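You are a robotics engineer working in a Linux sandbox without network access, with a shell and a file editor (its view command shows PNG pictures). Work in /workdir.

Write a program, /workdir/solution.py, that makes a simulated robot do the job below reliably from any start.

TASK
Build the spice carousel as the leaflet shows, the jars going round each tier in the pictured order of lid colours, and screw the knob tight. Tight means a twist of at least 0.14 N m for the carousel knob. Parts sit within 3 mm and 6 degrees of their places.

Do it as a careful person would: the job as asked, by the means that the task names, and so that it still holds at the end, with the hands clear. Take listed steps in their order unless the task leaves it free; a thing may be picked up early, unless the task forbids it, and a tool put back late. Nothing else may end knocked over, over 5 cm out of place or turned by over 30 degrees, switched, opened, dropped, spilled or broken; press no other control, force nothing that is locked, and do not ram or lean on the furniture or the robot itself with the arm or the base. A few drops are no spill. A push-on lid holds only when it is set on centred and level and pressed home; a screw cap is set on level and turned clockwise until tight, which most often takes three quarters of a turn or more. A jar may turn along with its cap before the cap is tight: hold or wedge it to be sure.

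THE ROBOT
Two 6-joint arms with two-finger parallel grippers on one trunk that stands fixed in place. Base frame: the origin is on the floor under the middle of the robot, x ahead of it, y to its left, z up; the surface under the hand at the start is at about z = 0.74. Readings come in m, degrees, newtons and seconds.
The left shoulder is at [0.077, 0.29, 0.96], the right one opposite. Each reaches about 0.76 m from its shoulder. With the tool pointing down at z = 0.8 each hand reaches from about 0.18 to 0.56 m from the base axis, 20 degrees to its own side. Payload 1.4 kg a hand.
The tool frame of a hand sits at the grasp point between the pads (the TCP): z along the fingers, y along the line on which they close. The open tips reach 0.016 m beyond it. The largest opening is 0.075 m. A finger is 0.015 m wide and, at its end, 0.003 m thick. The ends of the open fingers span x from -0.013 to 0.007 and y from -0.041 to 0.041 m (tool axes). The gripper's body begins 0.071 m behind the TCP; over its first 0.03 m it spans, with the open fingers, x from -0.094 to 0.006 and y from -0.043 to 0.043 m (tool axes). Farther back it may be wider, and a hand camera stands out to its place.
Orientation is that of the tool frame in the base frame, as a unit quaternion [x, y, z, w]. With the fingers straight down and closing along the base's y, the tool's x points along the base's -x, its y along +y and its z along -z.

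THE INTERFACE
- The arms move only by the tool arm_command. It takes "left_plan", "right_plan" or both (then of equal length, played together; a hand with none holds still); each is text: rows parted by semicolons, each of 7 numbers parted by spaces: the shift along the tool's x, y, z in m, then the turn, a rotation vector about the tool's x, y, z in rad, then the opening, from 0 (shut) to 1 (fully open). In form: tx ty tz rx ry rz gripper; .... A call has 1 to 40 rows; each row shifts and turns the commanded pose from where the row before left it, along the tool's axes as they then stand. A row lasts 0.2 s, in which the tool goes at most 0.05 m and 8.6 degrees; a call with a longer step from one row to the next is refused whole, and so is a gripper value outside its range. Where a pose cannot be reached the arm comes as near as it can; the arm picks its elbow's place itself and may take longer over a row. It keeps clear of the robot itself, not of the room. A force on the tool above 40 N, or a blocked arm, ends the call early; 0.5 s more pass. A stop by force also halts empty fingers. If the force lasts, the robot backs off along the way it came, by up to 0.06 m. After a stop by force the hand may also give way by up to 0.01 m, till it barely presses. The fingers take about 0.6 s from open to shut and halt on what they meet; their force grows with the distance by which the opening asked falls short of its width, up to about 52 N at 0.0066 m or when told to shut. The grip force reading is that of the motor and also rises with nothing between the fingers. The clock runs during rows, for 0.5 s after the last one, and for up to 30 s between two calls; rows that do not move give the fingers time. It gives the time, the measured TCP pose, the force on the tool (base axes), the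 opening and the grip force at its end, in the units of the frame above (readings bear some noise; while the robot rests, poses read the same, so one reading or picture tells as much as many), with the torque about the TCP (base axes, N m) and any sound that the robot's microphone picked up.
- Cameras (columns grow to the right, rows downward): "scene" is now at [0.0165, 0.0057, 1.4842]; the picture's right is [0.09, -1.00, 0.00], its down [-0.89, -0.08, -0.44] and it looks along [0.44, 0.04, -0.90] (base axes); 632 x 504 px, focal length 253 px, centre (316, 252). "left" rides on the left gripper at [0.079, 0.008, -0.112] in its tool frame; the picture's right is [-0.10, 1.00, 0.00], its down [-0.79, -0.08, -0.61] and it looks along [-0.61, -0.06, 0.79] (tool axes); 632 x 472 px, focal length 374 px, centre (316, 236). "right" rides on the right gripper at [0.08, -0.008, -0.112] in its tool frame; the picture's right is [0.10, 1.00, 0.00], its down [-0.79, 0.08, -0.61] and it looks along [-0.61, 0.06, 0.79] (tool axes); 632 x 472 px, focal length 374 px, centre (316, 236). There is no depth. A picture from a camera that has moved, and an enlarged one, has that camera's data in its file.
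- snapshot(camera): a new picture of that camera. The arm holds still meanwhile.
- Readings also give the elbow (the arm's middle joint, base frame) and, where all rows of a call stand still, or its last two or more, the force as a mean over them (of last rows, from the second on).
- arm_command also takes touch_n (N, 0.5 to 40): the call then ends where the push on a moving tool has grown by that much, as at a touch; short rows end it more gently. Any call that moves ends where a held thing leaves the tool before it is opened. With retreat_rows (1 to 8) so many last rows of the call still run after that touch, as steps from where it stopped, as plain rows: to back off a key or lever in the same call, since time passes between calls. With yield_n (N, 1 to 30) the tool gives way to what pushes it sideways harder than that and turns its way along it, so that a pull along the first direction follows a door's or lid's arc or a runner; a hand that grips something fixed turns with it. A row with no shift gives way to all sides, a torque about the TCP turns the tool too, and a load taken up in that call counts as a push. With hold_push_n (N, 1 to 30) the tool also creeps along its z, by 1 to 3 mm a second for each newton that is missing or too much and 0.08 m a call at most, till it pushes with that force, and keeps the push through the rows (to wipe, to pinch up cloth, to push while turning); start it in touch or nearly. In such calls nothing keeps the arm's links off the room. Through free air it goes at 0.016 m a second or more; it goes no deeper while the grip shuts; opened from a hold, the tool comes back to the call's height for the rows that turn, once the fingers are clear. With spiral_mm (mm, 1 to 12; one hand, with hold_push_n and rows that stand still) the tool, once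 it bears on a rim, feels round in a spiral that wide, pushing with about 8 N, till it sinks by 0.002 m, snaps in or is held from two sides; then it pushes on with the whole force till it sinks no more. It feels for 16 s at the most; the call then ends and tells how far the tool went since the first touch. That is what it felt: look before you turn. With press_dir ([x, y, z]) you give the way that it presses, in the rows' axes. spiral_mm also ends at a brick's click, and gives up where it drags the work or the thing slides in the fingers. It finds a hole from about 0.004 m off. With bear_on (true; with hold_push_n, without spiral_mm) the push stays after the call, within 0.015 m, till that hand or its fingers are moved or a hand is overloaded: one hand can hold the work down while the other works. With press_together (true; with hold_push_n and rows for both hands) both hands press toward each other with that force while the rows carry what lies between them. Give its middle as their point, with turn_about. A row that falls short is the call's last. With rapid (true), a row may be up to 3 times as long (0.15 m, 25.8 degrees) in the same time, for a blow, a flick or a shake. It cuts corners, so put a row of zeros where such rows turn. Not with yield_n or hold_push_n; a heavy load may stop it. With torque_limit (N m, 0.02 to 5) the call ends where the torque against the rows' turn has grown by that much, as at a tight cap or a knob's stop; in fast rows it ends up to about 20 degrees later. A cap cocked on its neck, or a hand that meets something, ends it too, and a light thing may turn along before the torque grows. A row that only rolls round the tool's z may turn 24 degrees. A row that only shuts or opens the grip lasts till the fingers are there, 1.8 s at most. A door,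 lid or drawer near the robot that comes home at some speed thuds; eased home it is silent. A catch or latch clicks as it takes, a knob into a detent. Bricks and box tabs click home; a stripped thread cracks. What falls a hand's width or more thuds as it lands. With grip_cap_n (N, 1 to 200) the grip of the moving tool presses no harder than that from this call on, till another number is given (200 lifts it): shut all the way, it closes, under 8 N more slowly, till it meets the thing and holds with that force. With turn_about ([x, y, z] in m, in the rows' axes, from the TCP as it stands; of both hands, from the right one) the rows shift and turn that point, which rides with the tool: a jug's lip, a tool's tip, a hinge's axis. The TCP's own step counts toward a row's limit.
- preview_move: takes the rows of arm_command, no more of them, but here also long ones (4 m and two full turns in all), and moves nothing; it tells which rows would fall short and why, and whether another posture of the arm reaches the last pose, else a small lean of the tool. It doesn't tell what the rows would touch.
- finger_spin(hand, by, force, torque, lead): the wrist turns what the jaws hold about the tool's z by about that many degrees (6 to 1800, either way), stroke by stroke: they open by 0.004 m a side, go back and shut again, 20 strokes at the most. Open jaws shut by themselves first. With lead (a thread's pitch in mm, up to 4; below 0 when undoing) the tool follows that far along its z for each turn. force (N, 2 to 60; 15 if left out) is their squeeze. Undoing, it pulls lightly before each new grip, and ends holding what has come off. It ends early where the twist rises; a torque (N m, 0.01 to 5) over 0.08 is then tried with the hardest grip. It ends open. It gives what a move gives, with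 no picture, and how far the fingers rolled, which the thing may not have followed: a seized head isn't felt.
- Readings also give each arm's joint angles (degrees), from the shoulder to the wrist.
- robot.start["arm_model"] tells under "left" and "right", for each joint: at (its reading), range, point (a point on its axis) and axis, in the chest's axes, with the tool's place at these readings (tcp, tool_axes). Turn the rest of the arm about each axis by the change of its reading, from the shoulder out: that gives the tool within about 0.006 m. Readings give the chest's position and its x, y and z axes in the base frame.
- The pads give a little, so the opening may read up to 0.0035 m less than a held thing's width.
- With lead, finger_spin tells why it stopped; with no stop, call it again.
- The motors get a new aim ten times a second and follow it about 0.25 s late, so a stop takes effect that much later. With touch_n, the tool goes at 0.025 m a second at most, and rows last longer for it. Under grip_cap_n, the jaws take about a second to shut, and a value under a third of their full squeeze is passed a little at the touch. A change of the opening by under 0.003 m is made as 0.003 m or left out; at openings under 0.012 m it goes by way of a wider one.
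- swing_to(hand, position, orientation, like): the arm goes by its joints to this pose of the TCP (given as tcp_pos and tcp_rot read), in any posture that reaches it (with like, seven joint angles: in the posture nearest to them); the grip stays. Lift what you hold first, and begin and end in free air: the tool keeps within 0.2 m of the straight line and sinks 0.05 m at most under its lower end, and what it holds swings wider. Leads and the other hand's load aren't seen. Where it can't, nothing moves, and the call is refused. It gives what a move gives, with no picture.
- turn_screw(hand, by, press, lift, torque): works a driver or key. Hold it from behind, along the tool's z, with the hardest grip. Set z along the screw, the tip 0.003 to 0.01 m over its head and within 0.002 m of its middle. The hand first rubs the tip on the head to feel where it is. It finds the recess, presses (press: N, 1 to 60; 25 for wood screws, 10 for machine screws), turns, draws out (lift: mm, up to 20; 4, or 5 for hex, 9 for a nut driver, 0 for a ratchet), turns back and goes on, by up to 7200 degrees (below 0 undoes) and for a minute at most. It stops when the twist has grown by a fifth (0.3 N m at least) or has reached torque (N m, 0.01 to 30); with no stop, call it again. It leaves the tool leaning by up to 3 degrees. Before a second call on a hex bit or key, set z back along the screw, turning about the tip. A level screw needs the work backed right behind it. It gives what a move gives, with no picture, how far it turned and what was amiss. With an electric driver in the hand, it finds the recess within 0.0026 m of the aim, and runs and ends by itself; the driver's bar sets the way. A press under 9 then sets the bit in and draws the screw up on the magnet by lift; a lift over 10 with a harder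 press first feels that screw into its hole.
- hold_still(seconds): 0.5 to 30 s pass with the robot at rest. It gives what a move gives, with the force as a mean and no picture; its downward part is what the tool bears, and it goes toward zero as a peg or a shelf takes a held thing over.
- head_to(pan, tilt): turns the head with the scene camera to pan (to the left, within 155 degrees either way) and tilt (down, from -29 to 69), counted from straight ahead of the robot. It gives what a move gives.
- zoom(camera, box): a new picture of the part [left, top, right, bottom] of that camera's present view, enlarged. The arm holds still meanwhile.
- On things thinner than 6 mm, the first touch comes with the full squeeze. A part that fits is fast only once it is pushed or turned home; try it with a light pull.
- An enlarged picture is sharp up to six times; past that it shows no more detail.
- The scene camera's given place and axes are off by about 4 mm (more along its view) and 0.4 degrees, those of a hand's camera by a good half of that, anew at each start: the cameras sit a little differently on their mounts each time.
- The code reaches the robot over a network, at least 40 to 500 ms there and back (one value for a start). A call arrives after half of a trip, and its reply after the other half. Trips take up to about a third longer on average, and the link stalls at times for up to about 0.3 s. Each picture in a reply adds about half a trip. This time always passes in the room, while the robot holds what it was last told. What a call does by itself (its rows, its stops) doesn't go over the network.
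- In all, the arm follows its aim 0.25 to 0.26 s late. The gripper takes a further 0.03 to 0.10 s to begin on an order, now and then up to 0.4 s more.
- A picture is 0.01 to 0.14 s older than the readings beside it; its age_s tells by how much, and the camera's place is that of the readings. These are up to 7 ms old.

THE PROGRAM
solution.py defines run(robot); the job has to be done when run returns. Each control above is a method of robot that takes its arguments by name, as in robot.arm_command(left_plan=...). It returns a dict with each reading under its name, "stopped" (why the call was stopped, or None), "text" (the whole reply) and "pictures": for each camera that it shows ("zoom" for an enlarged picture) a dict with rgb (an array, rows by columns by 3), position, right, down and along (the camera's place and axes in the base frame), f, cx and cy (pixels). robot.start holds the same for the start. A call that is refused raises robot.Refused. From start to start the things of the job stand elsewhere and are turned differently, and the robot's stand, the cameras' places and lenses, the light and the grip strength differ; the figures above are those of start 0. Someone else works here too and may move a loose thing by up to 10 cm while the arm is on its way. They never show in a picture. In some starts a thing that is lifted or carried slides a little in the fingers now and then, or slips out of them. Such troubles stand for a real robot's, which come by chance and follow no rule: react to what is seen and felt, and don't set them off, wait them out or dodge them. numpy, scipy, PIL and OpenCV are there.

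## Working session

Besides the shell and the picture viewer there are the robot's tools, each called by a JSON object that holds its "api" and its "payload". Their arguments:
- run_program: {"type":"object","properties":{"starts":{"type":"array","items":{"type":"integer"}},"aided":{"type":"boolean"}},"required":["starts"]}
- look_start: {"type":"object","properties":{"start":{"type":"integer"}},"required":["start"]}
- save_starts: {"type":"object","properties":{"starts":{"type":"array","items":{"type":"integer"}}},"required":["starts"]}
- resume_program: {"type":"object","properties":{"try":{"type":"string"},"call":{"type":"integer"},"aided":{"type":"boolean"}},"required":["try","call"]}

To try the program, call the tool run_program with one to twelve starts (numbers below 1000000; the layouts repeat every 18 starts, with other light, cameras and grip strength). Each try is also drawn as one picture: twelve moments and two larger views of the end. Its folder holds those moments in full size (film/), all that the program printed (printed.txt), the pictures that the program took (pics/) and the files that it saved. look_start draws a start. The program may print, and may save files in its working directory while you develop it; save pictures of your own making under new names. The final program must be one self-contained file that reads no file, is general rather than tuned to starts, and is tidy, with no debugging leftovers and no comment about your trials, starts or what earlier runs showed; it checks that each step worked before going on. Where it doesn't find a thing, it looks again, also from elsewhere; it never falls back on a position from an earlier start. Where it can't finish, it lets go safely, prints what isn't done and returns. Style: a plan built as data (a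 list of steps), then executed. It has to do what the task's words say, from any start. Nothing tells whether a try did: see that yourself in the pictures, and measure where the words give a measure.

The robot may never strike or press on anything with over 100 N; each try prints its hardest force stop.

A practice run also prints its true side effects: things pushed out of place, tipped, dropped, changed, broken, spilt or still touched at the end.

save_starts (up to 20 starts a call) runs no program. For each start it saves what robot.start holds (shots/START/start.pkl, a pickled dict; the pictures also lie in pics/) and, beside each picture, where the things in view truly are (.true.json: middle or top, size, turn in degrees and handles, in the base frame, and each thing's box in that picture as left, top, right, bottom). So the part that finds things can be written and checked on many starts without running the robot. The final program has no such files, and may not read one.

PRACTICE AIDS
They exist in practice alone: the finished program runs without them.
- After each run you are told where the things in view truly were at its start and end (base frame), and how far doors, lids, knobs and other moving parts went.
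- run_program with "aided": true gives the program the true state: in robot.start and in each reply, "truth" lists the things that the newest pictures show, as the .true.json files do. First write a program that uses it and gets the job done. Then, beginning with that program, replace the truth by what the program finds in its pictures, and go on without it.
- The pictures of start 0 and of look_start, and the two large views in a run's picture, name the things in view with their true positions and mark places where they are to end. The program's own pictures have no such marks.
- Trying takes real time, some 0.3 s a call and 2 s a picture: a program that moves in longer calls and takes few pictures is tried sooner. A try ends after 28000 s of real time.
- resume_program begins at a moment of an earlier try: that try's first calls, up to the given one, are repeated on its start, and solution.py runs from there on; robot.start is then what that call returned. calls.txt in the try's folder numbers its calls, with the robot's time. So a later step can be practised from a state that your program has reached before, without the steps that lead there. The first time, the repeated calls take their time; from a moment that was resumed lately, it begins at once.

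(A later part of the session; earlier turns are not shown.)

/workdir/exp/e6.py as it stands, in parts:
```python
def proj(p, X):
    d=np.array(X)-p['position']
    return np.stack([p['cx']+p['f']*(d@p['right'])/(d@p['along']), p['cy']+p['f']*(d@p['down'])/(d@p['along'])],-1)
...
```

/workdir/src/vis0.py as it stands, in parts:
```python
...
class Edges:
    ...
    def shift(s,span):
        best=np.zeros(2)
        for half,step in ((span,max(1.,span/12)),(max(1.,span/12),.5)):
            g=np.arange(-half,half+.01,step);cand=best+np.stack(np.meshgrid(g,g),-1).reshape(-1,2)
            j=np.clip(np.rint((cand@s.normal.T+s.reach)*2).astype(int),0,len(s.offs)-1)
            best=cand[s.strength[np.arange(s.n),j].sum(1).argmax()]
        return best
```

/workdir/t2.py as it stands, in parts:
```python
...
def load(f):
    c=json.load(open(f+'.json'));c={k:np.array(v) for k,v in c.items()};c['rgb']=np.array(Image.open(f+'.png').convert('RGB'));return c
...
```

{"api": "run_program", "payload": {"starts": [19,24,27], "aided": true}}

```text
start 19: the program ran to its end; ended at 83 s after 37 calls; force stops 0; side effects: none; picture: runs/010_start19/film.png
truly, at the start (base frame, m): carousel foot middle [0.348, -0.006, 0.834], turned -93.0 degrees; jar turntable middle [0.468, 0.435, 0.76], turned -74.0 degrees; brass collar middle [0.268, 0.201, 0.746], turned -71.0 degrees; jar turntable middle [0.394, -0.387, 0.76], turned -69.0 degrees; brass collar middle [0.266, 0.13, 0.746], turned -100.0 degrees; spacer tube middle [0.358, 0.169, 0.765], turned 48.0 degrees; chili jar middle [0.195, 0.031, 0.774], turned -75.0 degrees; paprika jar middle [0.487, -0.053, 0.774], turned 133.0 degrees; turmeric jar middle [0.518, 0.111, 0.774], turned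 148.0 degrees; cumin jar middle [0.392, -0.128, 0.774], turned 96.0 degrees; pepper jar middle [0.211, -0.061, 0.774], turned -158.0 degrees; garlic jar middle [0.223, 0.271, 0.774], turned 21.0 degrees; oregano jar middle [0.296, -0.146, 0.774], turned -93.0 degrees; mint jar middle [0.366, 0.252, 0.774], turned -8.0 degrees; thyme jar middle [0.301, -0.225, 0.774], turned -7.0 degrees; sumac jar middle [0.296, 0.413, 0.774], turned -140.0 degrees
truly, at the end (base frame, m): carousel foot middle [0.348, -0.006, 0.834], turned -93.0 degrees; jar turntable middle [0.468, 0.435, 0.76], turned -74.0 degrees; brass collar middle [0.268, 0.201, 0.746], turned -71.0 degrees; jar turntable middle [0.394, -0.387, 0.76], turned -69.0 degrees; brass collar middle [0.266, 0.13, 0.746], turned -100.0 degrees; spacer tube middle [0.358, 0.169, 0.765], turned 48.0 degrees; chili jar middle [0.195, 0.031, 0.774], turned -75.0 degrees; paprika jar middle [0.487, -0.053, 0.774], turned 133.0 degrees; turmeric jar middle [0.518, 0.111, 0.774], turned 148.0 degrees; cumin jar middle [0.392, -0.128, 0.774], turned 96.0 degrees; pepper jar middle [0.211, -0.061, 0.774], turned -158.0 degrees; garlic jar middle [0.223, 0.271, 0.774], turned 21.0 degrees; oregano jar middle [0.296, -0.146, 0.774], turned -93.0 degrees; mint jar middle [0.366, 0.252, 0.774], turned -8.0 degrees; thyme jar middle [0.301, -0.225, 0.774], turned -7.0 degrees; sumac jar middle [0.296, 0.413, 0.774], turned -140.0 degrees
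left before [-0.201  0.017 -0.514 -0.409  0.695  0.532] dither [-0.02   0.072  0.498 -0.162  0.067 -0.174] [-0.501 -0.698 -2.215]
time_s: 12.7 | left_tcp_pos: [0.1202, 0.486, 1.0347] | left_tcp_rot: [-0.586, 0.809, 0.024, 0.032] | left_wrist_force: [-0.8, -0.4, -1.3] | left_torque: [-0.01, -0.01, -0.01] | left_width: 0.0749 | left_finger_fo
left before [-0.016  0.074  0.479 -0.164  0.069 -0.177] dither [-0.125  0.178  0.074 -0.039  0.007 -0.014] [ 0.43   0.036 -0.851]
right before [ 0.019  0.664 -0.729 -0.718 -0.504  1.094] dither [-0.197  0.119  0.418 -0.264 -0.006 -0.079] [-0.623 -0.133 -2.093]
time_s: 32.9 | left_tcp_pos: [0.1209, 0.4865, 1.0357] | left_tcp_rot: [-0.586, 0.809, 0.025, 0.034] | left_wrist_force: [0.6, 1.6, 0.8] | left_torque: [-0.02, -0.02, -0.01] | left_width: 0.0749 | left_finger_forc
right before [-0.018  0.124  0.407 -0.216 -0.016 -0.085] dither [-0.071  0.047  0.179  0.026  0.087 -0.069] [-0.132  0.611 -0.826]
[0.1, 59.9] []
[ 82. 170.] [549.346 337.24 ] 239.3

start 24: the program ran to its end; ended at 82 s after 39 calls; force stops 0; side effects: none; picture: runs/010_start24/film.png
truly, at the start (base frame, m): carousel foot middle [0.38, 0.03, 0.834], turned -90.0 degrees; jar turntable middle [0.493, 0.411, 0.76], turned 178.0 degrees; brass collar middle [0.432, 0.229, 0.746], turned 176.0 degrees; jar turntable middle [0.422, -0.379, 0.76], turned -153.0 degrees; brass collar middle [0.195, -0.265, 0.746], turned -38.0 degrees; spacer tube middle [0.337, -0.095, 0.765], turned 137.0 degrees; chili jar middle [0.361, 0.247, 0.774], turned -80.0 degrees; paprika jar middle [0.249, 0.016, 0.774], turned 40.0 degrees; turmeric jar middle [0.324, 0.43, 0.774], turned -117.0 degrees; cumin jar middle [0.295, -0.182, 0.774], turned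 -162.0 degrees; pepper jar middle [0.245, -0.067, 0.774], turned 94.0 degrees; garlic jar middle [0.359, 0.324, 0.774], turned 130.0 degrees; oregano jar middle [0.194, -0.173, 0.774], turned 115.0 degrees; mint jar middle [0.459, 0.161, 0.774], turned -174.0 degrees; thyme jar middle [0.516, 0.011, 0.774], turned -159.0 degrees; sumac jar middle [0.189, 0.228, 0.774], turned 157.0 degrees
truly, at the end (base frame, m): carousel foot middle [0.38, 0.03, 0.834], turned -90.0 degrees; jar turntable middle [0.493, 0.411, 0.76], turned 178.0 degrees; brass collar middle [0.432, 0.229, 0.746], turned 176.0 degrees; jar turntable middle [0.422, -0.379, 0.76], turned -153.0 degrees; brass collar middle [0.195, -0.265, 0.746], turned -38.0 degrees; spacer tube middle [0.337, -0.095, 0.765], turned 137.0 degrees; chili jar middle [0.361, 0.247, 0.774], turned -80.0 degrees; paprika jar middle [0.249, 0.016, 0.774], turned 40.0 degrees; turmeric jar middle [0.324, 0.43, 0.774], turned -117.0 degrees; cumin jar middle [0.295, -0.182, 0.774], turned -162.0 degrees; pepper jar middle [0.245, -0.067, 0.774], turned 94.0 degrees; garlic jar middle [0.359, 0.324, 0.774], turned 130.0 degrees; oregano jar middle [0.194, -0.173, 0.774], turned 115.0 degrees; mint jar middle [0.459, 0.161, 0.774], turned -174.0 degrees; thyme jar middle [0.516, 0.011, 0.774], turned -159.0 degrees; sumac jar middle [0.189, 0.228, 0.774], turned 157.0 degrees
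left before [-0.472 -0.283  0.186 -0.401  0.803  0.998] dither [-0.047 -0.     0.067  0.095  0.157 -0.161] [-0.586 -0.456 -0.219]
time_s: 12.7 | left_tcp_pos: [0.1205, 0.4862, 1.0366] | left_tcp_rot: [-0.585, 0.81, 0.026, 0.033] | left_wrist_force: [-0.4, -1.0, -1.4] | left_torque: [-0.02, 0.01, -0.04] | left_width: 0.075 | left_finger_forc
left before [-0.152  0.008  0.06   0.086  0.166 -0.185] dither [-0.159  0.29   0.19   0.099  0.103 -0.009] [ 0.025 -0.685 -1.582]
right before [ 0.554 -0.665  1.397 -0.421 -0.647 -0.658] dither [-0.025 -0.272  0.484 -0.113  0.093 -0.083] [-0.205  1.438 -1.087]
time_s: 30.7 | left_tcp_pos: [0.1209, 0.4862, 1.0356] | left_tcp_rot: [-0.585, 0.81, 0.024, 0.031] | left_wrist_force: [-0.2, -0.6, -0.6] | left_torque: [0.03, -0.01, -0.01] | left_width: 0.075 | left_finger_forc
right before [-0.09  -0.223  0.457 -0.103  0.119 -0.003] dither [-0.077  0.179  0.079  0.033 -0.003  0.033] [-0.331  0.054 -0.844]
[0.0, 60.0] []
[ 58. 161.] [573.494 345.741] 264.2

start 27: the program ran to its end; ended at 76 s after 39 calls; force stops 0; side effects: none; picture: runs/010_start27/film.png
truly, at the start (base frame, m): carousel foot middle [0.377, -0.076, 0.834], turned -90.0 degrees; jar turntable middle [0.379, 0.358, 0.76], turned -83.0 degrees; jar turntable middle [0.383, -0.432, 0.76], turned 4.0 degrees; brass collar middle [0.323, -0.189, 0.746], turned -97.0 degrees; spacer tube middle [0.488, 0.038, 0.765], turned 76.0 degrees; chili jar middle [0.331, 0.127, 0.774], turned 5.0 degrees; paprika jar middle [0.249, -0.192, 0.774], turned 71.0 degrees; turmeric jar middle [0.346, 0.054, 0.774], turned -66.0 degrees; cumin jar middle [0.532, -0.229, 0.774], turned 19.0 degrees; pepper jar middle [0.298, -0.276, 0.774], turned 42.0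 degrees; garlic jar middle [0.518, -0.089, 0.774], turned -158.0 degrees; oregano jar middle [0.229, -0.422, 0.774], turned -140.0 degrees; mint jar middle [0.204, -0.014, 0.774], turned -141.0 degrees; thyme jar middle [0.385, -0.234, 0.774], turned 174.0 degrees; sumac jar middle [0.261, 0.134, 0.774], turned 86.0 degrees; ginger jar middle [0.479, 0.131, 0.774], turned -14.0 degrees
truly, at the end (base frame, m): carousel foot middle [0.377, -0.076, 0.834], turned -90.0 degrees; jar turntable middle [0.379, 0.358, 0.76], turned -83.0 degrees; brass collar middle [0.184, 0.061, 0.746], turned 37.0 degrees; jar turntable middle [0.383, -0.432, 0.76], turned 4.0 degrees; brass collar middle [0.323, -0.189, 0.746], turned -97.0 degrees; spacer tube middle [0.488, 0.038, 0.765], turned 76.0 degrees; chili jar middle [0.331, 0.127, 0.774], turned 5.0 degrees; paprika jar middle [0.249, -0.192, 0.774], turned 71.0 degrees; turmeric jar middle [0.346, 0.054, 0.774], turned -66.0 degrees; cumin jar middle [0.532, -0.229, 0.774], turned 19.0 degrees; pepper jar middle [0.298, -0.276, 0.774], turned 42.0 degrees; garlic jar middle [0.518, -0.089, 0.774], turned -158.0 degrees; oregano jar middle [0.229, -0.422, 0.774], turned -140.0 degrees; mint jar middle [0.204, -0.014, 0.774], turned -141.0 degrees; thyme jar middle [0.385, -0.234, 0.774], turned 174.0 degrees; sumac jar middle [0.261, 0.134, 0.774], turned 86.0 degrees
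left before [-0.302 -0.28  -0.312 -0.644  0.483  0.82 ] dither [ 0.221 -0.091  0.213 -0.079 -0.008 -0.213] [-0.997 -0.172 -0.579]
time_s: 13.6 | left_tcp_pos: [0.1198, 0.4865, 1.0362] | left_tcp_rot: [-0.587, 0.808, 0.025, 0.035] | left_wrist_force: [-0.9, 0.0, -0.4] | left_torque: [0.04, 0.01, -0.01] | left_width: 0.0749 | left_finger_forc
left before [ 0.197 -0.069  0.187 -0.049 -0.023 -0.199] dither [-0.111  0.083  0.079  0.055 -0.003 -0.078] [ 0.197 -0.457 -0.537]
right before [ 0.274  0.691 -0.91  -0.493 -0.227  0.716] dither [ 0.198  0.396  0.219 -0.062 -0.015 -0.014] [ 0.641  0.123 -2.089]
time_s: 31.2 | left_tcp_pos: [0.1209, 0.4859, 1.036] | left_tcp_rot: [-0.586, 0.809, 0.024, 0.033] | left_wrist_force: [0.4, 1.0, 2.1] | left_torque: [-0.02, -0.01, -0.05] | left_width: 0.0749 | left_finger_force
right before [ 0.141  0.416  0.212 -0.051  0.    -0.024] dither [0.047 0.074 0.096 0.096 0.108 0.1  ] [ 0.189  0.711 -0.561]
[0.1, 60.0] []
[ 66. 163.] [566.215 343.129] 256.5
```

```bash
cd /workdir && cat > t11.py <<'E'
import pickle,sys,numpy as np
from PIL import Image
log,truth=pickle.load(open(sys.argv[1]+'/log.pkl','rb'))
T={l['ij']:l['pic'] for l in log if l['h']=='scene'}
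ni,nj=np.max(list(T),0)+1
print([(k,p['f'],p['cx'],p['cy'],p['rgb'].shape) for k,p in T.items()][:3])
im=np.vstack([np.hstack([T[i,j]['rgb'] for i in range(ni)]) for j in range(nj)])
Image.fromarray(im).save('/tmp/a.png')
H=[l['pic']['rgb'] for l in log if l['h'] in('left','right')]
Image.fromarray((255*(np.vstack([np.hstack(H[:3]),np.hstack(H[3:])])/255.)**.7).astype(np.uint8)).save('/tmp/b.png')
E
python3 t11.py runs/010_start27; cat runs/010_start27/calls.txt | cut -c1-100 | head -20
```

```text
[((0, 0), 1025.9, 1264.0, 500.0, (504, 632, 3)), ((1, 0), 1025.9, 632.0, 500.0, (504, 632, 3)), ((2, 0), 1025.9, 0.0, 500.0, (504, 632, 3))]
1 2.4 s arm_command
2 6.9 s arm_command
3 12.7 s arm_command
4 13.6 s swing_to
5 19.4 s arm_command
6 21.1 s arm_command
7 24.5 s arm_command
8 30.3 s arm_command
9 31.2 s swing_to
10 37.1 s arm_command
11 38.3 s head_to
12 38.5 s snapshot
13 38.7 s zoom
14 38.9 s zoom
15 39.1 s zoom
16 39.3 s zoom
17 39.5 s zoom
18 39.7 s zoom
19 39.9 s zoom
20 40.1 s zoom
```

View /tmp/a.png

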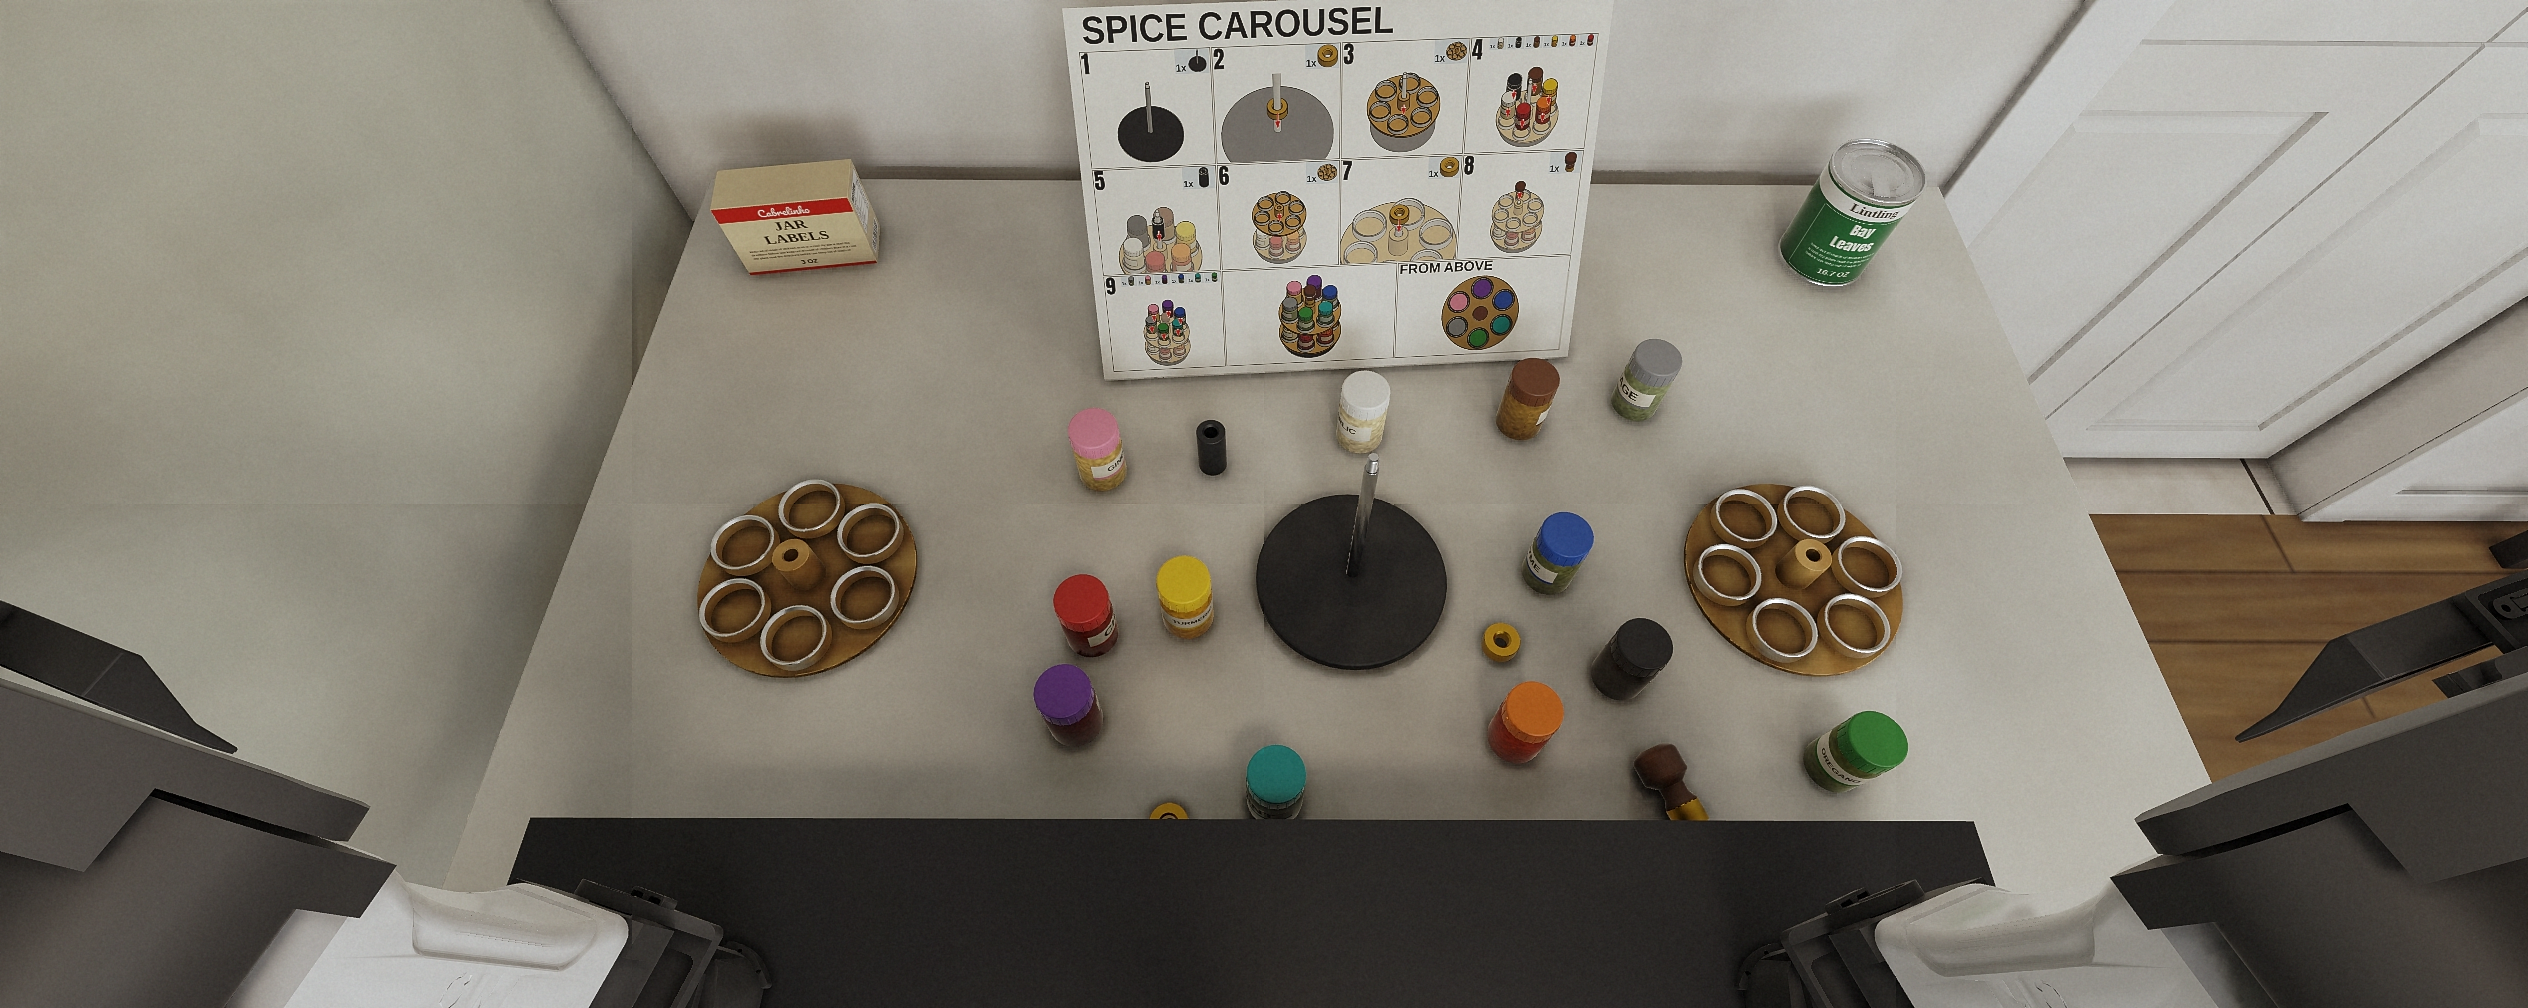

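View /tmp/b.png

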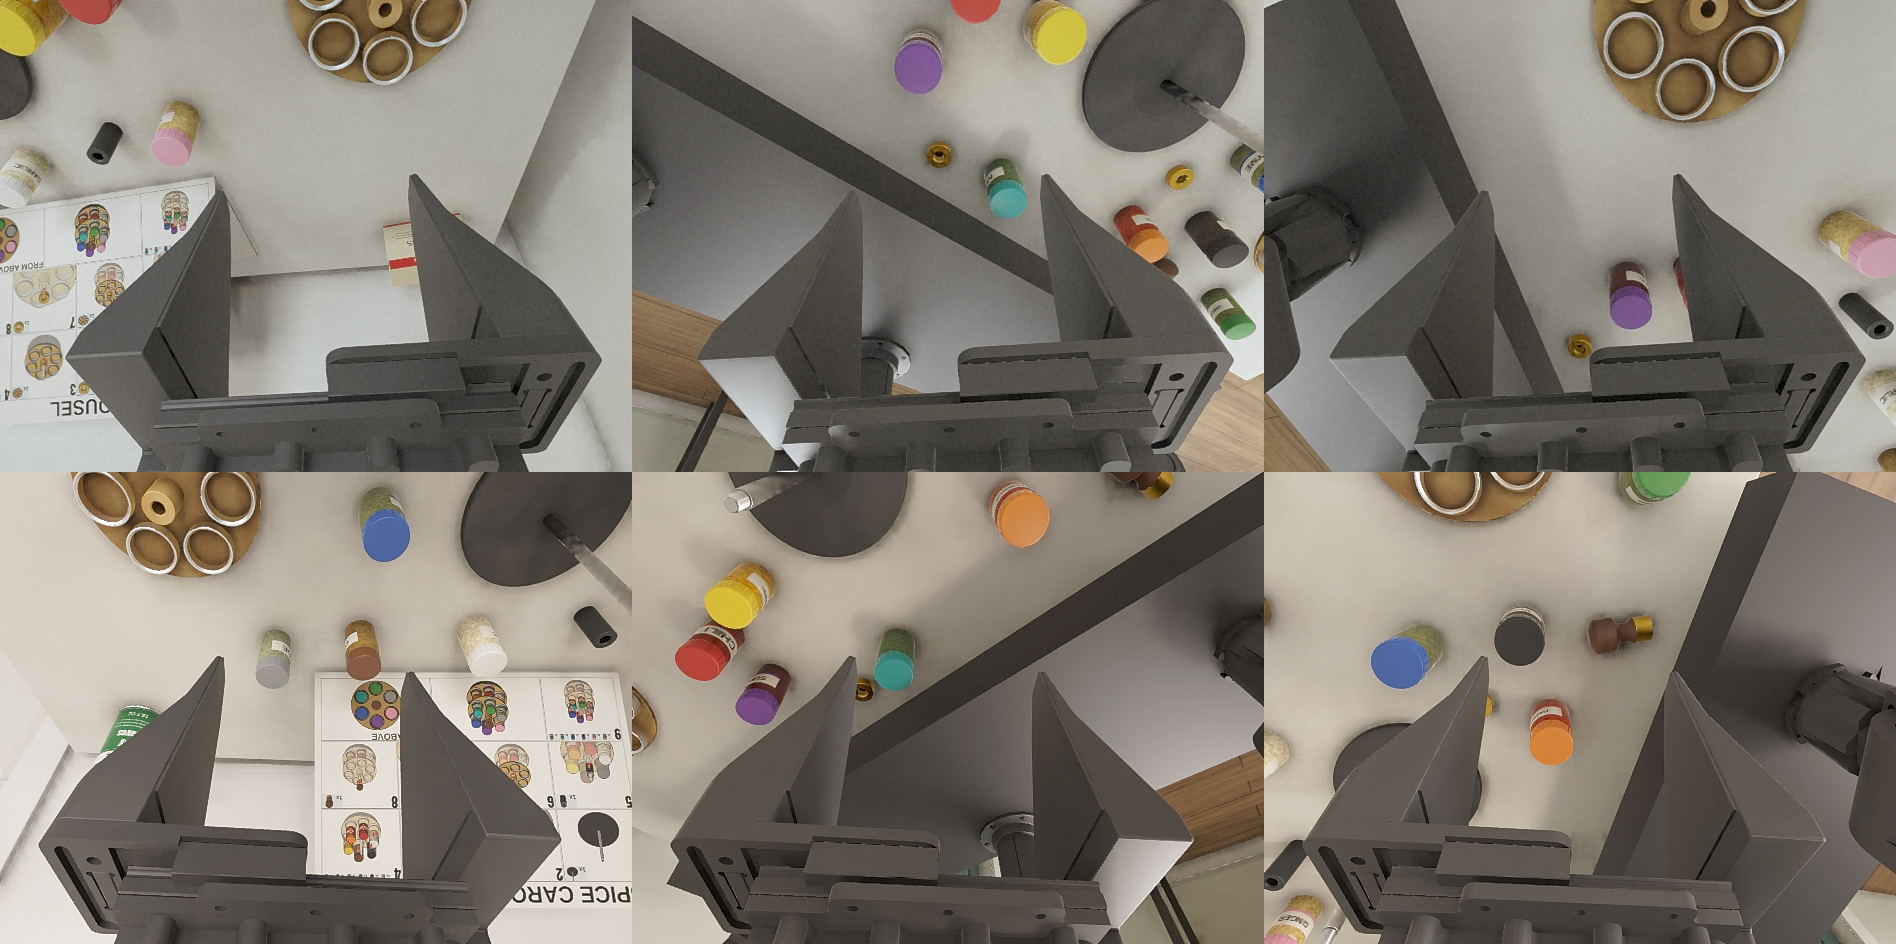

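```bash
mkdir -p /workdir/prog && cd /workdir/prog && cat > 00_head.py <<'E'
"""Build the spice carousel of the leaflet.

The scene camera finds the parts. Each later picture refines one joint estimate of the parts'
poses, the cameras' mounts and the arms' own errors, by fitting the parts' outlines to its edges.
Every grip is chosen against a model of all that stands around, and every step is looked at
before the next one begins. Lengths are in metres and angles in radians, unless noted.
"""
from collections import namedtuple

import cv2
import numpy as np
from scipy.linalg import block_diag
from scipy.ndimage import maximum_filter
from scipy.spatial import ConvexHull
from scipy.spatial.transform import Rotation

# The leaflet's steps; the jars are named by their lids, clockwise as seen from above.
PLAN = [
    ("thread", "collar"),
    ("thread", "turntable"),
    *[("load", lid) for lid in ("white", "black", "brown", "yellow", "orange", "red")],
    ("thread", "spacer"),
    ("thread", "turntable"),
    ("thread", "collar"),
    ("screw", "knob"),
    *[("load", lid) for lid in ("grey", "pink", "purple", "blue", "teal", "green")],
]

E
cat > 10_geometry.py <<'E'

# ---------------------------------------------------------------------------- geometry

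MM = 0.001
DEG = np.pi / 180
X, Y, Z = np.eye(3)
inverse = np.linalg.inv
norm = np.linalg.norm
outer = np.multiply.outer


def pose(place=(0, 0, 0), turn=(0, 0, 0)):
    """4 x 4 transforms from places and rotation vectors."""
    place, turn = np.broadcast_arrays(np.asarray(place, float), np.asarray(turn, float))
    frame = np.zeros(place.shape[:-1] + (4, 4))
    rotation = Rotation.from_rotvec(turn.reshape(-1, 3).copy()).as_matrix()
    frame[..., :3, :3] = rotation.reshape(place.shape + (3,))
    frame[..., :3, 3] = place
    frame[..., 3, 3] = 1
    return frame


def place_of(frame):
    return frame[..., :3, 3]


def turn_of(frame):
    return Rotation.from_matrix(frame[..., :3, :3]).as_rotvec()


def carry(frame, points):
    """Points given in a frame, in that frame's parent."""
    return points @ frame[..., :3, :3].swapaxes(-1, -2) + frame[..., None, :3, 3]


def twisted(frame, twist):
    """A frame shifted by twist[:3] and turned about its own origin by twist[3:]."""
    return pose(place_of(frame) + twist[..., :3], twist[..., 3:]) @ pose(-place_of(frame)) @ frame


def raised(frame, height):
    return pose(outer(height, Z)) @ frame


def circle(count):
    angles = np.arange(count) * 2 * np.pi / count
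    return outer(np.cos(angles), X) + outer(np.sin(angles), Y)


def grid(*axes):
    return np.stack(np.meshgrid(*axes, indexing="ij"), -1).reshape(-1, len(axes))


class Rods:
    """Solid cylinders, each a row of: one end (3), the other end (3), the radius."""

    def __init__(self, rows):
        self.rows = np.reshape(rows, (-1, 7))
        self.start, self.radius = self.rows[:, :3], self.rows[:, 6]
        span = self.rows[:, 3:6] - self.start
        self.length = norm(span, axis=1)
        self.axis = span / self.length[:, None]

    def moved(self, frame):
        ends = carry(frame, self.rows[:, :6].reshape(-1, 3)).reshape(-1, 6)
        return Rods(np.c_[ends, self.radius])

    def _split(self, points):
        """Each point's height along each rod, and its squared distance from the axis."""
        along = points @ self.axis.T - (self.start * self.axis).sum(1)
        whole = (points**2).sum(1)[:, None] - 2 * points @ self.start.T + (self.start**2).sum(1)
        return along, np.maximum(whole - along**2, 0)

    def distance(self, points):
        along, across = self._split(points)
        side = np.sqrt(across) - self.radius
        end = np.maximum(-along, along - self.length)
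        gaps = np.where((side > 0) & (end > 0), np.hypot(side, end), np.maximum(side, end))
        return gaps.min(1, initial=1.0)

    def hides(self, points, eye, pad):
        ray = eye - points
        along, across = self._split(points)
        rise = ray @ self.axis.T + 1e-12
        square = (ray**2).sum(1)[:, None] - rise**2 + 1e-12
        mixed = (points * ray).sum(1)[:, None] - ray @ self.start.T - along * rise
        low, high = np.sort([(-pad - along) / rise, (self.length + pad - along) / rise], 0)
        low = np.maximum(low, 2 * pad / norm(ray, axis=1)[:, None])
        high = np.minimum(high, 1)
        share = np.clip(-mixed / square, low, high)
        nearest = across + share * (2 * mixed + share * square)
        return ((high > low) & (nearest < (self.radius + pad) ** 2)).any(1)

    def skin(self):
        """Points on the rims and flanks."""
        rings = []
        for start, axis, length, radius in zip(self.start, self.axis, self.length, self.radius):
            across = np.linalg.svd(axis[None])[2][1:]
            ring = radius * circle(8 + int(radius / (4 * MM)))[:, :2] @ across
            rings += [start + h * axis + ring for h in np.linspace(0, length, 2 + int(length / 0.02))]
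        return np.vstack(rings)


class Block:
    """A convex solid, kept as its faces' planes."""

    def __init__(self, planes):
        self.planes = planes

    @classmethod
    def around(cls, corners):
        return cls(np.unique(ConvexHull(corners).equations.round(7), axis=0))

    def moved(self, frame):
        return Block(self.planes @ inverse(frame))

    def distance(self, points):
        return (points @ self.planes[:, :3].T + self.planes[:, 3]).max(1)

    def hides(self, points, eye, pad):
        ray = eye - points
        height = points @ self.planes[:, :3].T + self.planes[:, 3] - pad
        rise = ray @ self.planes[:, :3].T + 1e-12
        enter = np.where(rise < 0, -height / rise, 0).max(1)
        leave = np.where(rise > 0, -height / rise, 1).min(1)
        return np.maximum(enter, 0) < np.minimum(leave, 1)


def hull_skin(corners, step=9 * MM):
    """Points about a step apart on the convex hull of some corners."""
    points = [corners]
    for face in corners[ConvexHull(corners).simplices]:
        count = 2 + int(2 * np.ptp(face, axis=0).max() / step)
        shares = grid(*[np.linspace(0, 1, count)] * 2)
        points.append(face[0] + shares[shares.sum(1) < 1.001] @ (face[1:] - face[0]))
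    points = np.vstack(points)
    kept = np.unique(np.rint(points / step), axis=0, return_index=True)[1]
    return np.vstack([corners, points[kept]])

E
cat > 20_shapes.py <<'E'

# ---------------------------------------------------------------------------- the parts

TABLE = 0.74
RINGS = 57 * MM * circle(6) * (1, -1, 1)  # a turntable's jar rings, clockwise from above
RING_FLOOR, RING_TOP = 5.5 * MM, 17.6 * MM
POST_TOP, FOOT_TOP = 187 * MM, 9 * MM

# Colours are relative to the table's, which evens out light and camera.
LIDS = {
    "white": (1.2, 1.24, 1.3), "black": (0.28, 0.27, 0.28), "brown": (0.65, 0.42, 0.32),
    "yellow": (1.2, 1.1, 0.22), "orange": (1.22, 0.71, 0.24), "red": (0.93, 0.26, 0.25),
    "grey": (0.8, 0.84, 0.93), "pink": (1.2, 0.8, 1.0), "purple": (0.61, 0.37, 0.88),
    "blue": (0.3, 0.51, 1.04), "teal": (0.23, 0.87, 0.92), "green": (0.35, 0.78, 0.38),
}
BRASS, OAK, WALNUT, IRON = (0.9, 0.66, 0.18), (0.75, 0.56, 0.3), (0.4, 0.27, 0.22), (0.25, 0.25, 0.26)
COLOURS = {"foot": IRON, "turntable": OAK, "collar": BRASS, "spacer": IRON, "knob": WALNUT, **LIDS}

Profile = namedtuple("Profile", "points creases axis_at")


def profile(points, creases=(), axis_at=(0, 0, 0)):
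    """A turned surface from (radius, height) in mm; creases are corners that show from any side."""
    return Profile(np.array(points) * MM, creases, np.array(axis_at))


def rod(radius, bottom, top, axis_at=(0, 0, 0)):
    return np.r_[axis_at + bottom * MM * Z, axis_at + top * MM * Z, radius * MM]


class Shape:
    """A kind of part, standing on its origin; face, grip and tips are given in mm.

    face: height, an inner and the outer radius of the disc by which it is spotted from above
    grip: its width where it is held; tips: how far above its underside the fingers end
    """

    def __init__(self, profiles, rods, face, grip=0, tips=0):
        self.profiles, self.rods = profiles, Rods(rods)
        self.face, self.grip, self.tips = np.array(face) * MM, grip * MM, tips * MM
        self.skin = self.rods.skin()
        self.height = max(part.points[:, 1].max() for part in profiles)
        self.radius = max(part.points[:, 0].max() for part in profiles)


SHAPES = {
    "jar": Shape(
        [profile([(0, 0), (17, 0), (19, 1.5), (19, 49), (17.5, 52), (19.6, 52), (19.6, 66.8), (18.4, 68), (0, 68)])],
        [rod(18.5, 1, 49), rod(19.1, 52.5, 67)], face=(68, 15, 19.5), grip=39.2, tips=42),
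    "collar": Shape(
        [profile([(5.5, 0), (13.1, 0), (13.8, 0.7), (13.8, 11.3), (13.1, 12), (6.7, 12), (5.5, 10.8), (5.5, 0)])],
        [rod(13.3, 0.5, 10.3)], face=(12, 10, 13.8), grip=27.6, tips=2.5),
    "spacer": Shape(
        [profile([(5.4, 0), (10.5, 0), (11.9, 1.2), (11.9, 48.8), (10.5, 50), (6.7, 50), (5.4, 48.8), (5.4, 0)])],
        [rod(11.4, 1, 48.3)], face=(50, 9, 11.9), grip=23.8, tips=30),
    "foot": Shape(
        [profile([(0, 0), (74, 0), (75.7, 2.8), (75.7, 8), (74.7, 9), (5, 9)]),
         profile([(5, 9), (5, 170), (4, 171), (4, 186), (3, 187), (0, 187)])],
        [rod(74.7, 2, 8.5), rod(4.6, 9, 170), rod(3.5, 170, 186.4)], face=(9, 68, 75.7)),
    "turntable": Shape(
        [profile([(5.5, 0), (84.3, 0), (85, 0.7), (85, 4.6), (84.3, 5.3), (14, 5.3)]),
         profile([(14, 5.3), (14, 39.5), (13.5, 40), (5.5, 40), (5.5, 5.3)], creases=(3,))]
        + [profile([(24.8, 16), (24.8, 17.6), (20.8, 17), (20.8, 16)], (1, 2), ring) for ring in RINGS],
        [rod(84.2, 0.5, 4.8), rod(13.5, 5, 39.3)] + [rod(24.3, 5, 16.4, ring) for ring in RINGS],
        face=(5, 79, 85), grip=28, tips=20),
    "knob": Shape(
        [profile([(0, 0), (11, 0), (11.6, 0.6), (11.6, 13.4), (8.5, 21), (8, 28), (15.5, 33.5), (15.5, 49),
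                  (11, 53), (0, 54)], creases=(3,))],
        [rod(11.1, 0.5, 13.4), rod(7.5, 13.4, 34), rod(15, 34, 49)], face=(53, 10, 15.5), grip=31, tips=30),
}
KNOB_LYING = pose((-0.027, 0, 0.0115), 83.5 * DEG * Y)  # the knob on its side, head towards +x

# The leaflet's board about the middle of its lower edge, and some of its drawings (y, z, colour).
LEAN = pose(turn=30.7 * DEG * Y)
LEAFLET = Block.around(np.vstack([carry(LEAN, grid((0, 0.01), (-0.215, 0.215), (0, 0.303))),
                                  grid((0.17,), (-0.215, 0.215), (0,))]))
DRAWINGS = [(0.154, 0.207, IRON), (0.052, 0.2, (0.75, 0.75, 0.78)), (-0.05, 0.222, OAK),
            (-0.126, 0.068, LIDS["purple"]), (-0.146, 0.056, LIDS["blue"]), (-0.146, 0.033, LIDS["teal"]),
            (-0.126, 0.022, LIDS["green"]), (-0.106, 0.033, LIDS["grey"]), (-0.106, 0.056, LIDS["pink"])]


# ---------------------------------------------------------------------------- the robot

SIDES = {"left": 1, "right": -1}
LINKS = np.array([(0, 0, 0), (0.02, 0, 0), (0, 0, 0.264), (0.245, 0, 0.06), (0, 0, -0.074), (0, 0, 0)])
AXES = np.array([Z, Y, Y, Y, X, Z])
FLANGE = pose((-0.044, 0, -0.1663), np.pi * Y)
LOWEST = np.array([-148, -88, -88, -178, -88, -118]) * DEG
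HIGHEST = np.array([148, 118, 85, -2, 88, 118]) * DEG
MASSES = np.array([0, 1.2, 1.0, 0.8, 0, 0.9])
MASS_CENTRES = np.array([(0, 0, 0), (0, 0, 0.13), (0.12, 0, 0.03), (0, 0, -0.04), (0, 0, 0), (0, 0, -0.06)])
LIMBS = ((1, 2, 0.05), (2, 3, 0.055), (3, 4, 0.06))  # from joint, to joint, radius
FULL_OPENING = 75 * MM
PLATE = Block.around(grid((-0.12, 0.168), (-0.43, 0.43), (0.81, 0.855)))
PLINTHS = Rods([(0.06, y, 0.85, 0.06, y, 1.0, 0.06) for y in (-0.3, 0.3)] + [(-0.03, 0, 0.85, -0.03, 0, 1.5, 0.045)])

# Corners of the right gripper's convex pieces in the tool frame, shut.
FINGER = [np.vstack([grid((-9, 7), (0, 3), (16,)), grid((-47, 7), (0, 22), (-48,))]) * MM,
          np.vstack([grid((-47, 7), (0, 22), (-48,)), grid((-94, 7), (0, 26), (-60, -72))]) * MM]
PALM = [grid((-94, 7), (-43, 43), (-63, -101)) * MM, grid((-76, -12), (-32, 32), (-101, -170)) * MM]
CAMERA = [grid((70, 100), (-21, 6), (-108, -135)) * MM, grid((-12, 70), (-16, 10), (-116, -128)) * MM]


def chain(base, joints):
    """The frames of the six joints and of the tool."""
    frames = [base]
    for link, axis, angle in zip(LINKS, AXES, np.moveaxis(joints, -1, 0)):
        frames.append(frames[-1] @ pose(link, outer(angle, axis)))
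    return np.stack(frames[1:] + [frames[-1] @ FLANGE], -3)


def joint_axes(frames):
    return np.einsum("...jab,jb->...ja", frames[..., :6, :3, :3], AXES)


def joint_twists(frames):
    """How the tool moves with each joint, as columns (velocity at the base's origin, turn)."""
    axes = joint_axes(frames)
    return np.hstack([np.cross(place_of(frames[:6]), axes), axes]).T


def gravity_torques(frames):
    centres = carry(frames[..., :6, :, :], MASS_CENTRES[:, None])[..., 0, :]
    beyond = np.triu(np.ones((6, 6))) * MASSES
    moments = beyond @ centres - beyond.sum(1)[:, None] * place_of(frames[..., :6, :, :])
    return (np.cross(moments, -9.8 * Z) * joint_axes(frames)).sum(-1)


def solve_joints(base, tool):
    """The joints that put the tool at a pose; NaN where it is out of reach."""
    wrist = inverse(base) @ tool @ inverse(FLANGE)
    x, y, z = np.moveaxis(place_of(wrist), -1, 0)
    swing = np.arctan2(y, x)
    local = pose(turn=outer(-swing, Z)) @ wrist
    pitch = np.arctan2(local[..., 0, 2], local[..., 2, 2])
    out = np.hypot(x, y) - LINKS[1, 0] - LINKS[4, 2] * np.sin(pitch)
    up = z - LINKS[4, 2] * np.cos(pitch)
    upper, fore = norm(LINKS[2:4], axis=1)
    cosine = (out**2 + up**2 - upper**2 - fore**2) / (2 * upper * fore)
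    bend = np.arccos(np.where(abs(cosine) < 1, cosine, np.nan))
    shoulder = np.arctan2(out, up) - np.arctan2(fore * np.sin(bend), upper + fore * cosine)
    elbow = bend - np.arctan2(LINKS[3, 0], LINKS[3, 2])
    return np.stack([swing, shoulder, elbow, pitch - shoulder - elbow, -np.arcsin(local[..., 1, 2]),
                     np.arctan2(local[..., 1, 0], local[..., 1, 1])], -1)


def slack(joints):
    """How far the nearest joint is from its limit; negative where there is no such posture."""
    return np.nan_to_num(np.minimum(joints - LOWEST, HIGHEST - joints), nan=-1).min(-1)


def tool_turn(heading, tilt):
    """The tool pointing down, its camera behind it as seen along the heading, then tilted ahead."""
    return pose(turn=outer(heading, Z)) @ pose(turn=outer(np.pi - tilt, Y))

E
cat > 30_world.py <<'E'

# ---------------------------------------------------------------------------- what is believed

def spread(shift, turn):
    """Standard deviations of a pose from mm and degrees, each one number or three."""
    return np.r_[np.broadcast_to(shift, 3) * MM, np.broadcast_to(turn, 3) * DEG]


class Belief:
    """A Kalman filter over the errors of all poses."""

    def __init__(self):
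        self.mean, self.cov = np.zeros(0), np.zeros((0, 0))

    def add(self, deviations):
        slots = len(self.mean) + np.arange(len(deviations))
        self.mean = np.r_[self.mean, 0 * deviations]
        self.cov = block_diag(self.cov, np.diag(deviations**2))
        return slots

    def forget(self, slots, deviations):
        self.mean[slots] = self.cov[slots] = self.cov[:, slots] = 0
        self.loosen(slots, deviations)

    def loosen(self, slots, deviations):
        self.cov[slots, slots] += deviations**2

    def update(self, motion, weight, pull, shrink=True):
        """Take in a measurement of motion @ state, given in information form."""
        mixed = self.cov @ motion.T
        gain = mixed @ inverse(np.eye(6) + weight @ motion @ mixed)
        self.mean += gain @ pull
        if shrink:
            cov = self.cov - gain @ weight @ mixed.T
            self.cov = (cov + cov.T) / 2


class Body:
    """Something with an uncertain pose on its parent; without a parent, in the base frame."""

    def __init__(self, belief, parent, local, deviations):
        self.belief, self.parent, self.rest = belief, parent, local
        self.slots = belief.add(deviations)

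    def attach(self, parent, local, deviations):
        self.parent, self.rest = parent, local
        self.belief.forget(self.slots, deviations)

    def loosen(self, deviations):
        self.belief.loosen(self.slots, deviations)

    def local(self):
        return twisted(self.rest, self.belief.mean[self.slots])

    def pose(self):
        return self.parent.pose() @ self.local() if self.parent else self.local()

    def motion(self):
        """How it moves with each state, as columns (velocity at the base's origin, turn)."""
        columns = self.parent.motion() if self.parent else np.zeros((6, len(self.belief.mean)))
        axes = self.parent.pose()[:3, :3] if self.parent else np.eye(3)
        columns[:3, self.slots[:3]] = columns[3:, self.slots[3:]] = axes
        columns[:3, self.slots[3:]] = np.cross(place_of(self.pose()), axes.T).T
        return columns


def motion_at(point, columns):
    """The same columns with the velocity taken at a point."""
    return np.vstack([columns[:3] + np.cross(columns[3:].T, point).T, columns[3:]])


ON_TABLE = spread((20, 20, 0.1), (0.02, 0.02, 6))


class Part(Body):
    """A part of the carousel; it is known once a picture has shown where it is."""

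    def __init__(self, belief, name):
        super().__init__(belief, None, pose(), ON_TABLE)
        self.name, self.known = name, False
        self.shape = SHAPES["jar" if name in LIDS else name]
        self.colour = np.array(COLOURS[name])

    def rods(self):
        return self.shape.rods.moved(self.pose())

    def upright(self):
        return self.pose()[2, 2] > 0.7


class Hand:
    """An arm's true posture: its motors' readings plus offsets, sag under load and play."""

    OFFSETS = np.array([1.5, 1.5, 1.5, 2, 2, 3]) * DEG
    SAG = np.array([0.01, 0.1, 0.1, 0.15, 0.15, 0.01]) * DEG  # for each N m
    PLAY = np.array([0.25, 0.06, 0.06, 0.08, 0.14, 0.12]) * DEG

    def __init__(self, belief, side):
        self.belief, self.side, self.sign = belief, side, SIDES[side]
        self.base = pose((0.06, 0.3 * self.sign, 0.96))
        self.stand = Body(belief, None, self.base, spread(1, 0.08))
        self.offsets, self.sag, self.play = (belief.add(d) for d in (self.OFFSETS, self.SAG, self.PLAY))
        self.joints, self.opening = np.zeros(6), FULL_OPENING
        pieces = [(corners * (1, side, 1), side) for corners in FINGER for side in (1, -1)]
        pieces += [(corners * (1, -self.sign, 1), 0) for corners in PALM + CAMERA]
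        self.pieces = [(Block.around(corners), hull_skin(corners), side) for corners, side in pieces]

    def errors(self, joints):
        mean = self.belief.mean
        return mean[self.offsets] + mean[self.play] + mean[self.sag] * gravity_torques(chain(self.base, joints))

    def frames(self, joints):
        return chain(self.stand.pose(), joints + self.errors(joints))

    def solve(self, tool):
        """The readings at which the tool truly is at a pose."""
        joints = solve_joints(self.stand.pose(), tool)
        return joints - self.errors(np.nan_to_num(joints))

    def pose(self):
        return self.frames(self.joints)[6]

    def motion(self):
        frames, columns = self.frames(self.joints), self.stand.motion()
        columns[:, self.offsets] = columns[:, self.play] = twists = joint_twists(frames)
        columns[:, self.sag] = twists * gravity_torques(frames)
        return columns

    def blocks(self):
        """The gripper's pieces where they are now, without the camera and its stalk."""
        tool = self.pose()
        return [block.moved(tool @ pose(side * self.opening / 2 * Y)) for block, _, side in self.pieces[:-2]]

    def limbs(self):
        places = place_of(self.frames(self.joints))
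        return Rods([np.r_[places[a], places[b], radius] for a, b, radius in LIMBS])

    def skin(self, opening):
        return np.vstack([points + side * opening / 2 * Y for _, points, side in self.pieces])

E
cat > 40_vision.py <<'E'

# ---------------------------------------------------------------------------- pictures

WORKSPACE = ((0.14, 0.80), (-0.64, 0.64))
CELL = 2 * MM
SEEN = 0.6  # the share of its outline that a part has to show
Fit = namedtuple("Fit", "grade count frame motion weight pull")


def camera_pose(picture):
    axes = np.column_stack([picture["right"], picture["down"], picture["along"]])
    return pose(picture["position"], Rotation.from_matrix(axes).as_rotvec())


def likeness(colours, wanted):
    """From 0 to 1; lenient on brightness, strict on hue."""
    ratio = np.log((colours + 0.1) / (np.asarray(wanted, np.float32) + 0.1))
    light = ratio.mean(-1, keepdims=True)
    return np.exp(-((ratio - light) ** 2).sum(-1) / 0.08 - light[..., 0] ** 2 / 0.2)


def contrast(one, other):
    """From 0 to 1, for colours relative to the table's."""
    step = one - other
    light = step.mean(-1, keepdims=True)
    size = np.sqrt(light[..., 0] ** 2 + 2 * ((step - light) ** 2).mean(-1)) / ((one + other).mean(-1) / 2 + 0.25)
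    return size / (size + 0.05)


def best_sample(score, cov, count, random):
    """The draw from a normal distribution that scores best, found by narrowing in on it."""
    values, vectors = np.linalg.eigh(cov)
    root = vectors * np.sqrt(np.maximum(values, 0))
    best = np.zeros(len(cov))
    for width in (1.5, 0.6, 0.25, 0.1):
        draws = np.vstack([best, best + width * random.standard_normal((count, len(cov)))])
        best = draws[(score(draws @ root.T) - 0.002 * (draws**2).sum(1)).argmax()]
    return root @ best


def outline(shape, eye, step):
    """Points and tangents of the edges that a shape shows to an eye, all in the shape's frame."""
    points, tangents = [], []
    for corners, creases, axis_at in shape.profiles:
        view = eye - axis_at
        runs = np.diff(corners, axis=0)
        level = runs[:, 1] * corners[:-1, 0] + runs[:, 0] * (view[2] - corners[:-1, 1])
        for i in range(1, len(runs)):
            radius, height = corners[i]
            around = circle(4 + int(2 * np.pi * radius / step))
            before, after = (runs[j, 1] * (around @ view) > level[j] for j in (i - 1, i))
            convex = runs[i - 1, 0] * runs[i, 1] > runs[i - 1, 1] * runs[i, 0]
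            around = around[before | after if i in creases else (before != after) & convex]
            points.append(axis_at + radius * around + height * Z)
            tangents.append(np.cross(Z, around))
        away = norm(view[:2])
        for j in np.flatnonzero(abs(level) < runs[:, 1] * away):
            count = round(norm(runs[j]) * away / norm(view) / step)
            radius, height = (corners[j] + outer((np.arange(count) + 0.5) / max(count, 1), runs[j])).T
            for sign in (1, -1):
                angle = np.arctan2(view[1], view[0]) + sign * np.arccos(level[j] / (runs[j, 1] * away))
                out = np.cos(angle) * X + np.sin(angle) * Y
                points.append(axis_at + outer(radius, out) + outer(height, Z))
                tangents.append(np.tile((runs[j, 0] * out + runs[j, 1] * Z) / norm(runs[j]), (count, 1)))
    return np.vstack(points), np.vstack(tangents)


class View:
    """A picture, the camera that took it and the world that it shows."""

    def __init__(self, world, camera, picture):
        self.world, self.camera, self.focal = world, camera, float(picture["f"])
        self.centre = np.array([picture["cx"], picture["cy"]]) - 0.5
        self.image = cv2.GaussianBlur(np.asarray(picture["rgb"], np.float32), (0, 0), 0.7)
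        self.screens = world.screens()
        self.refresh()
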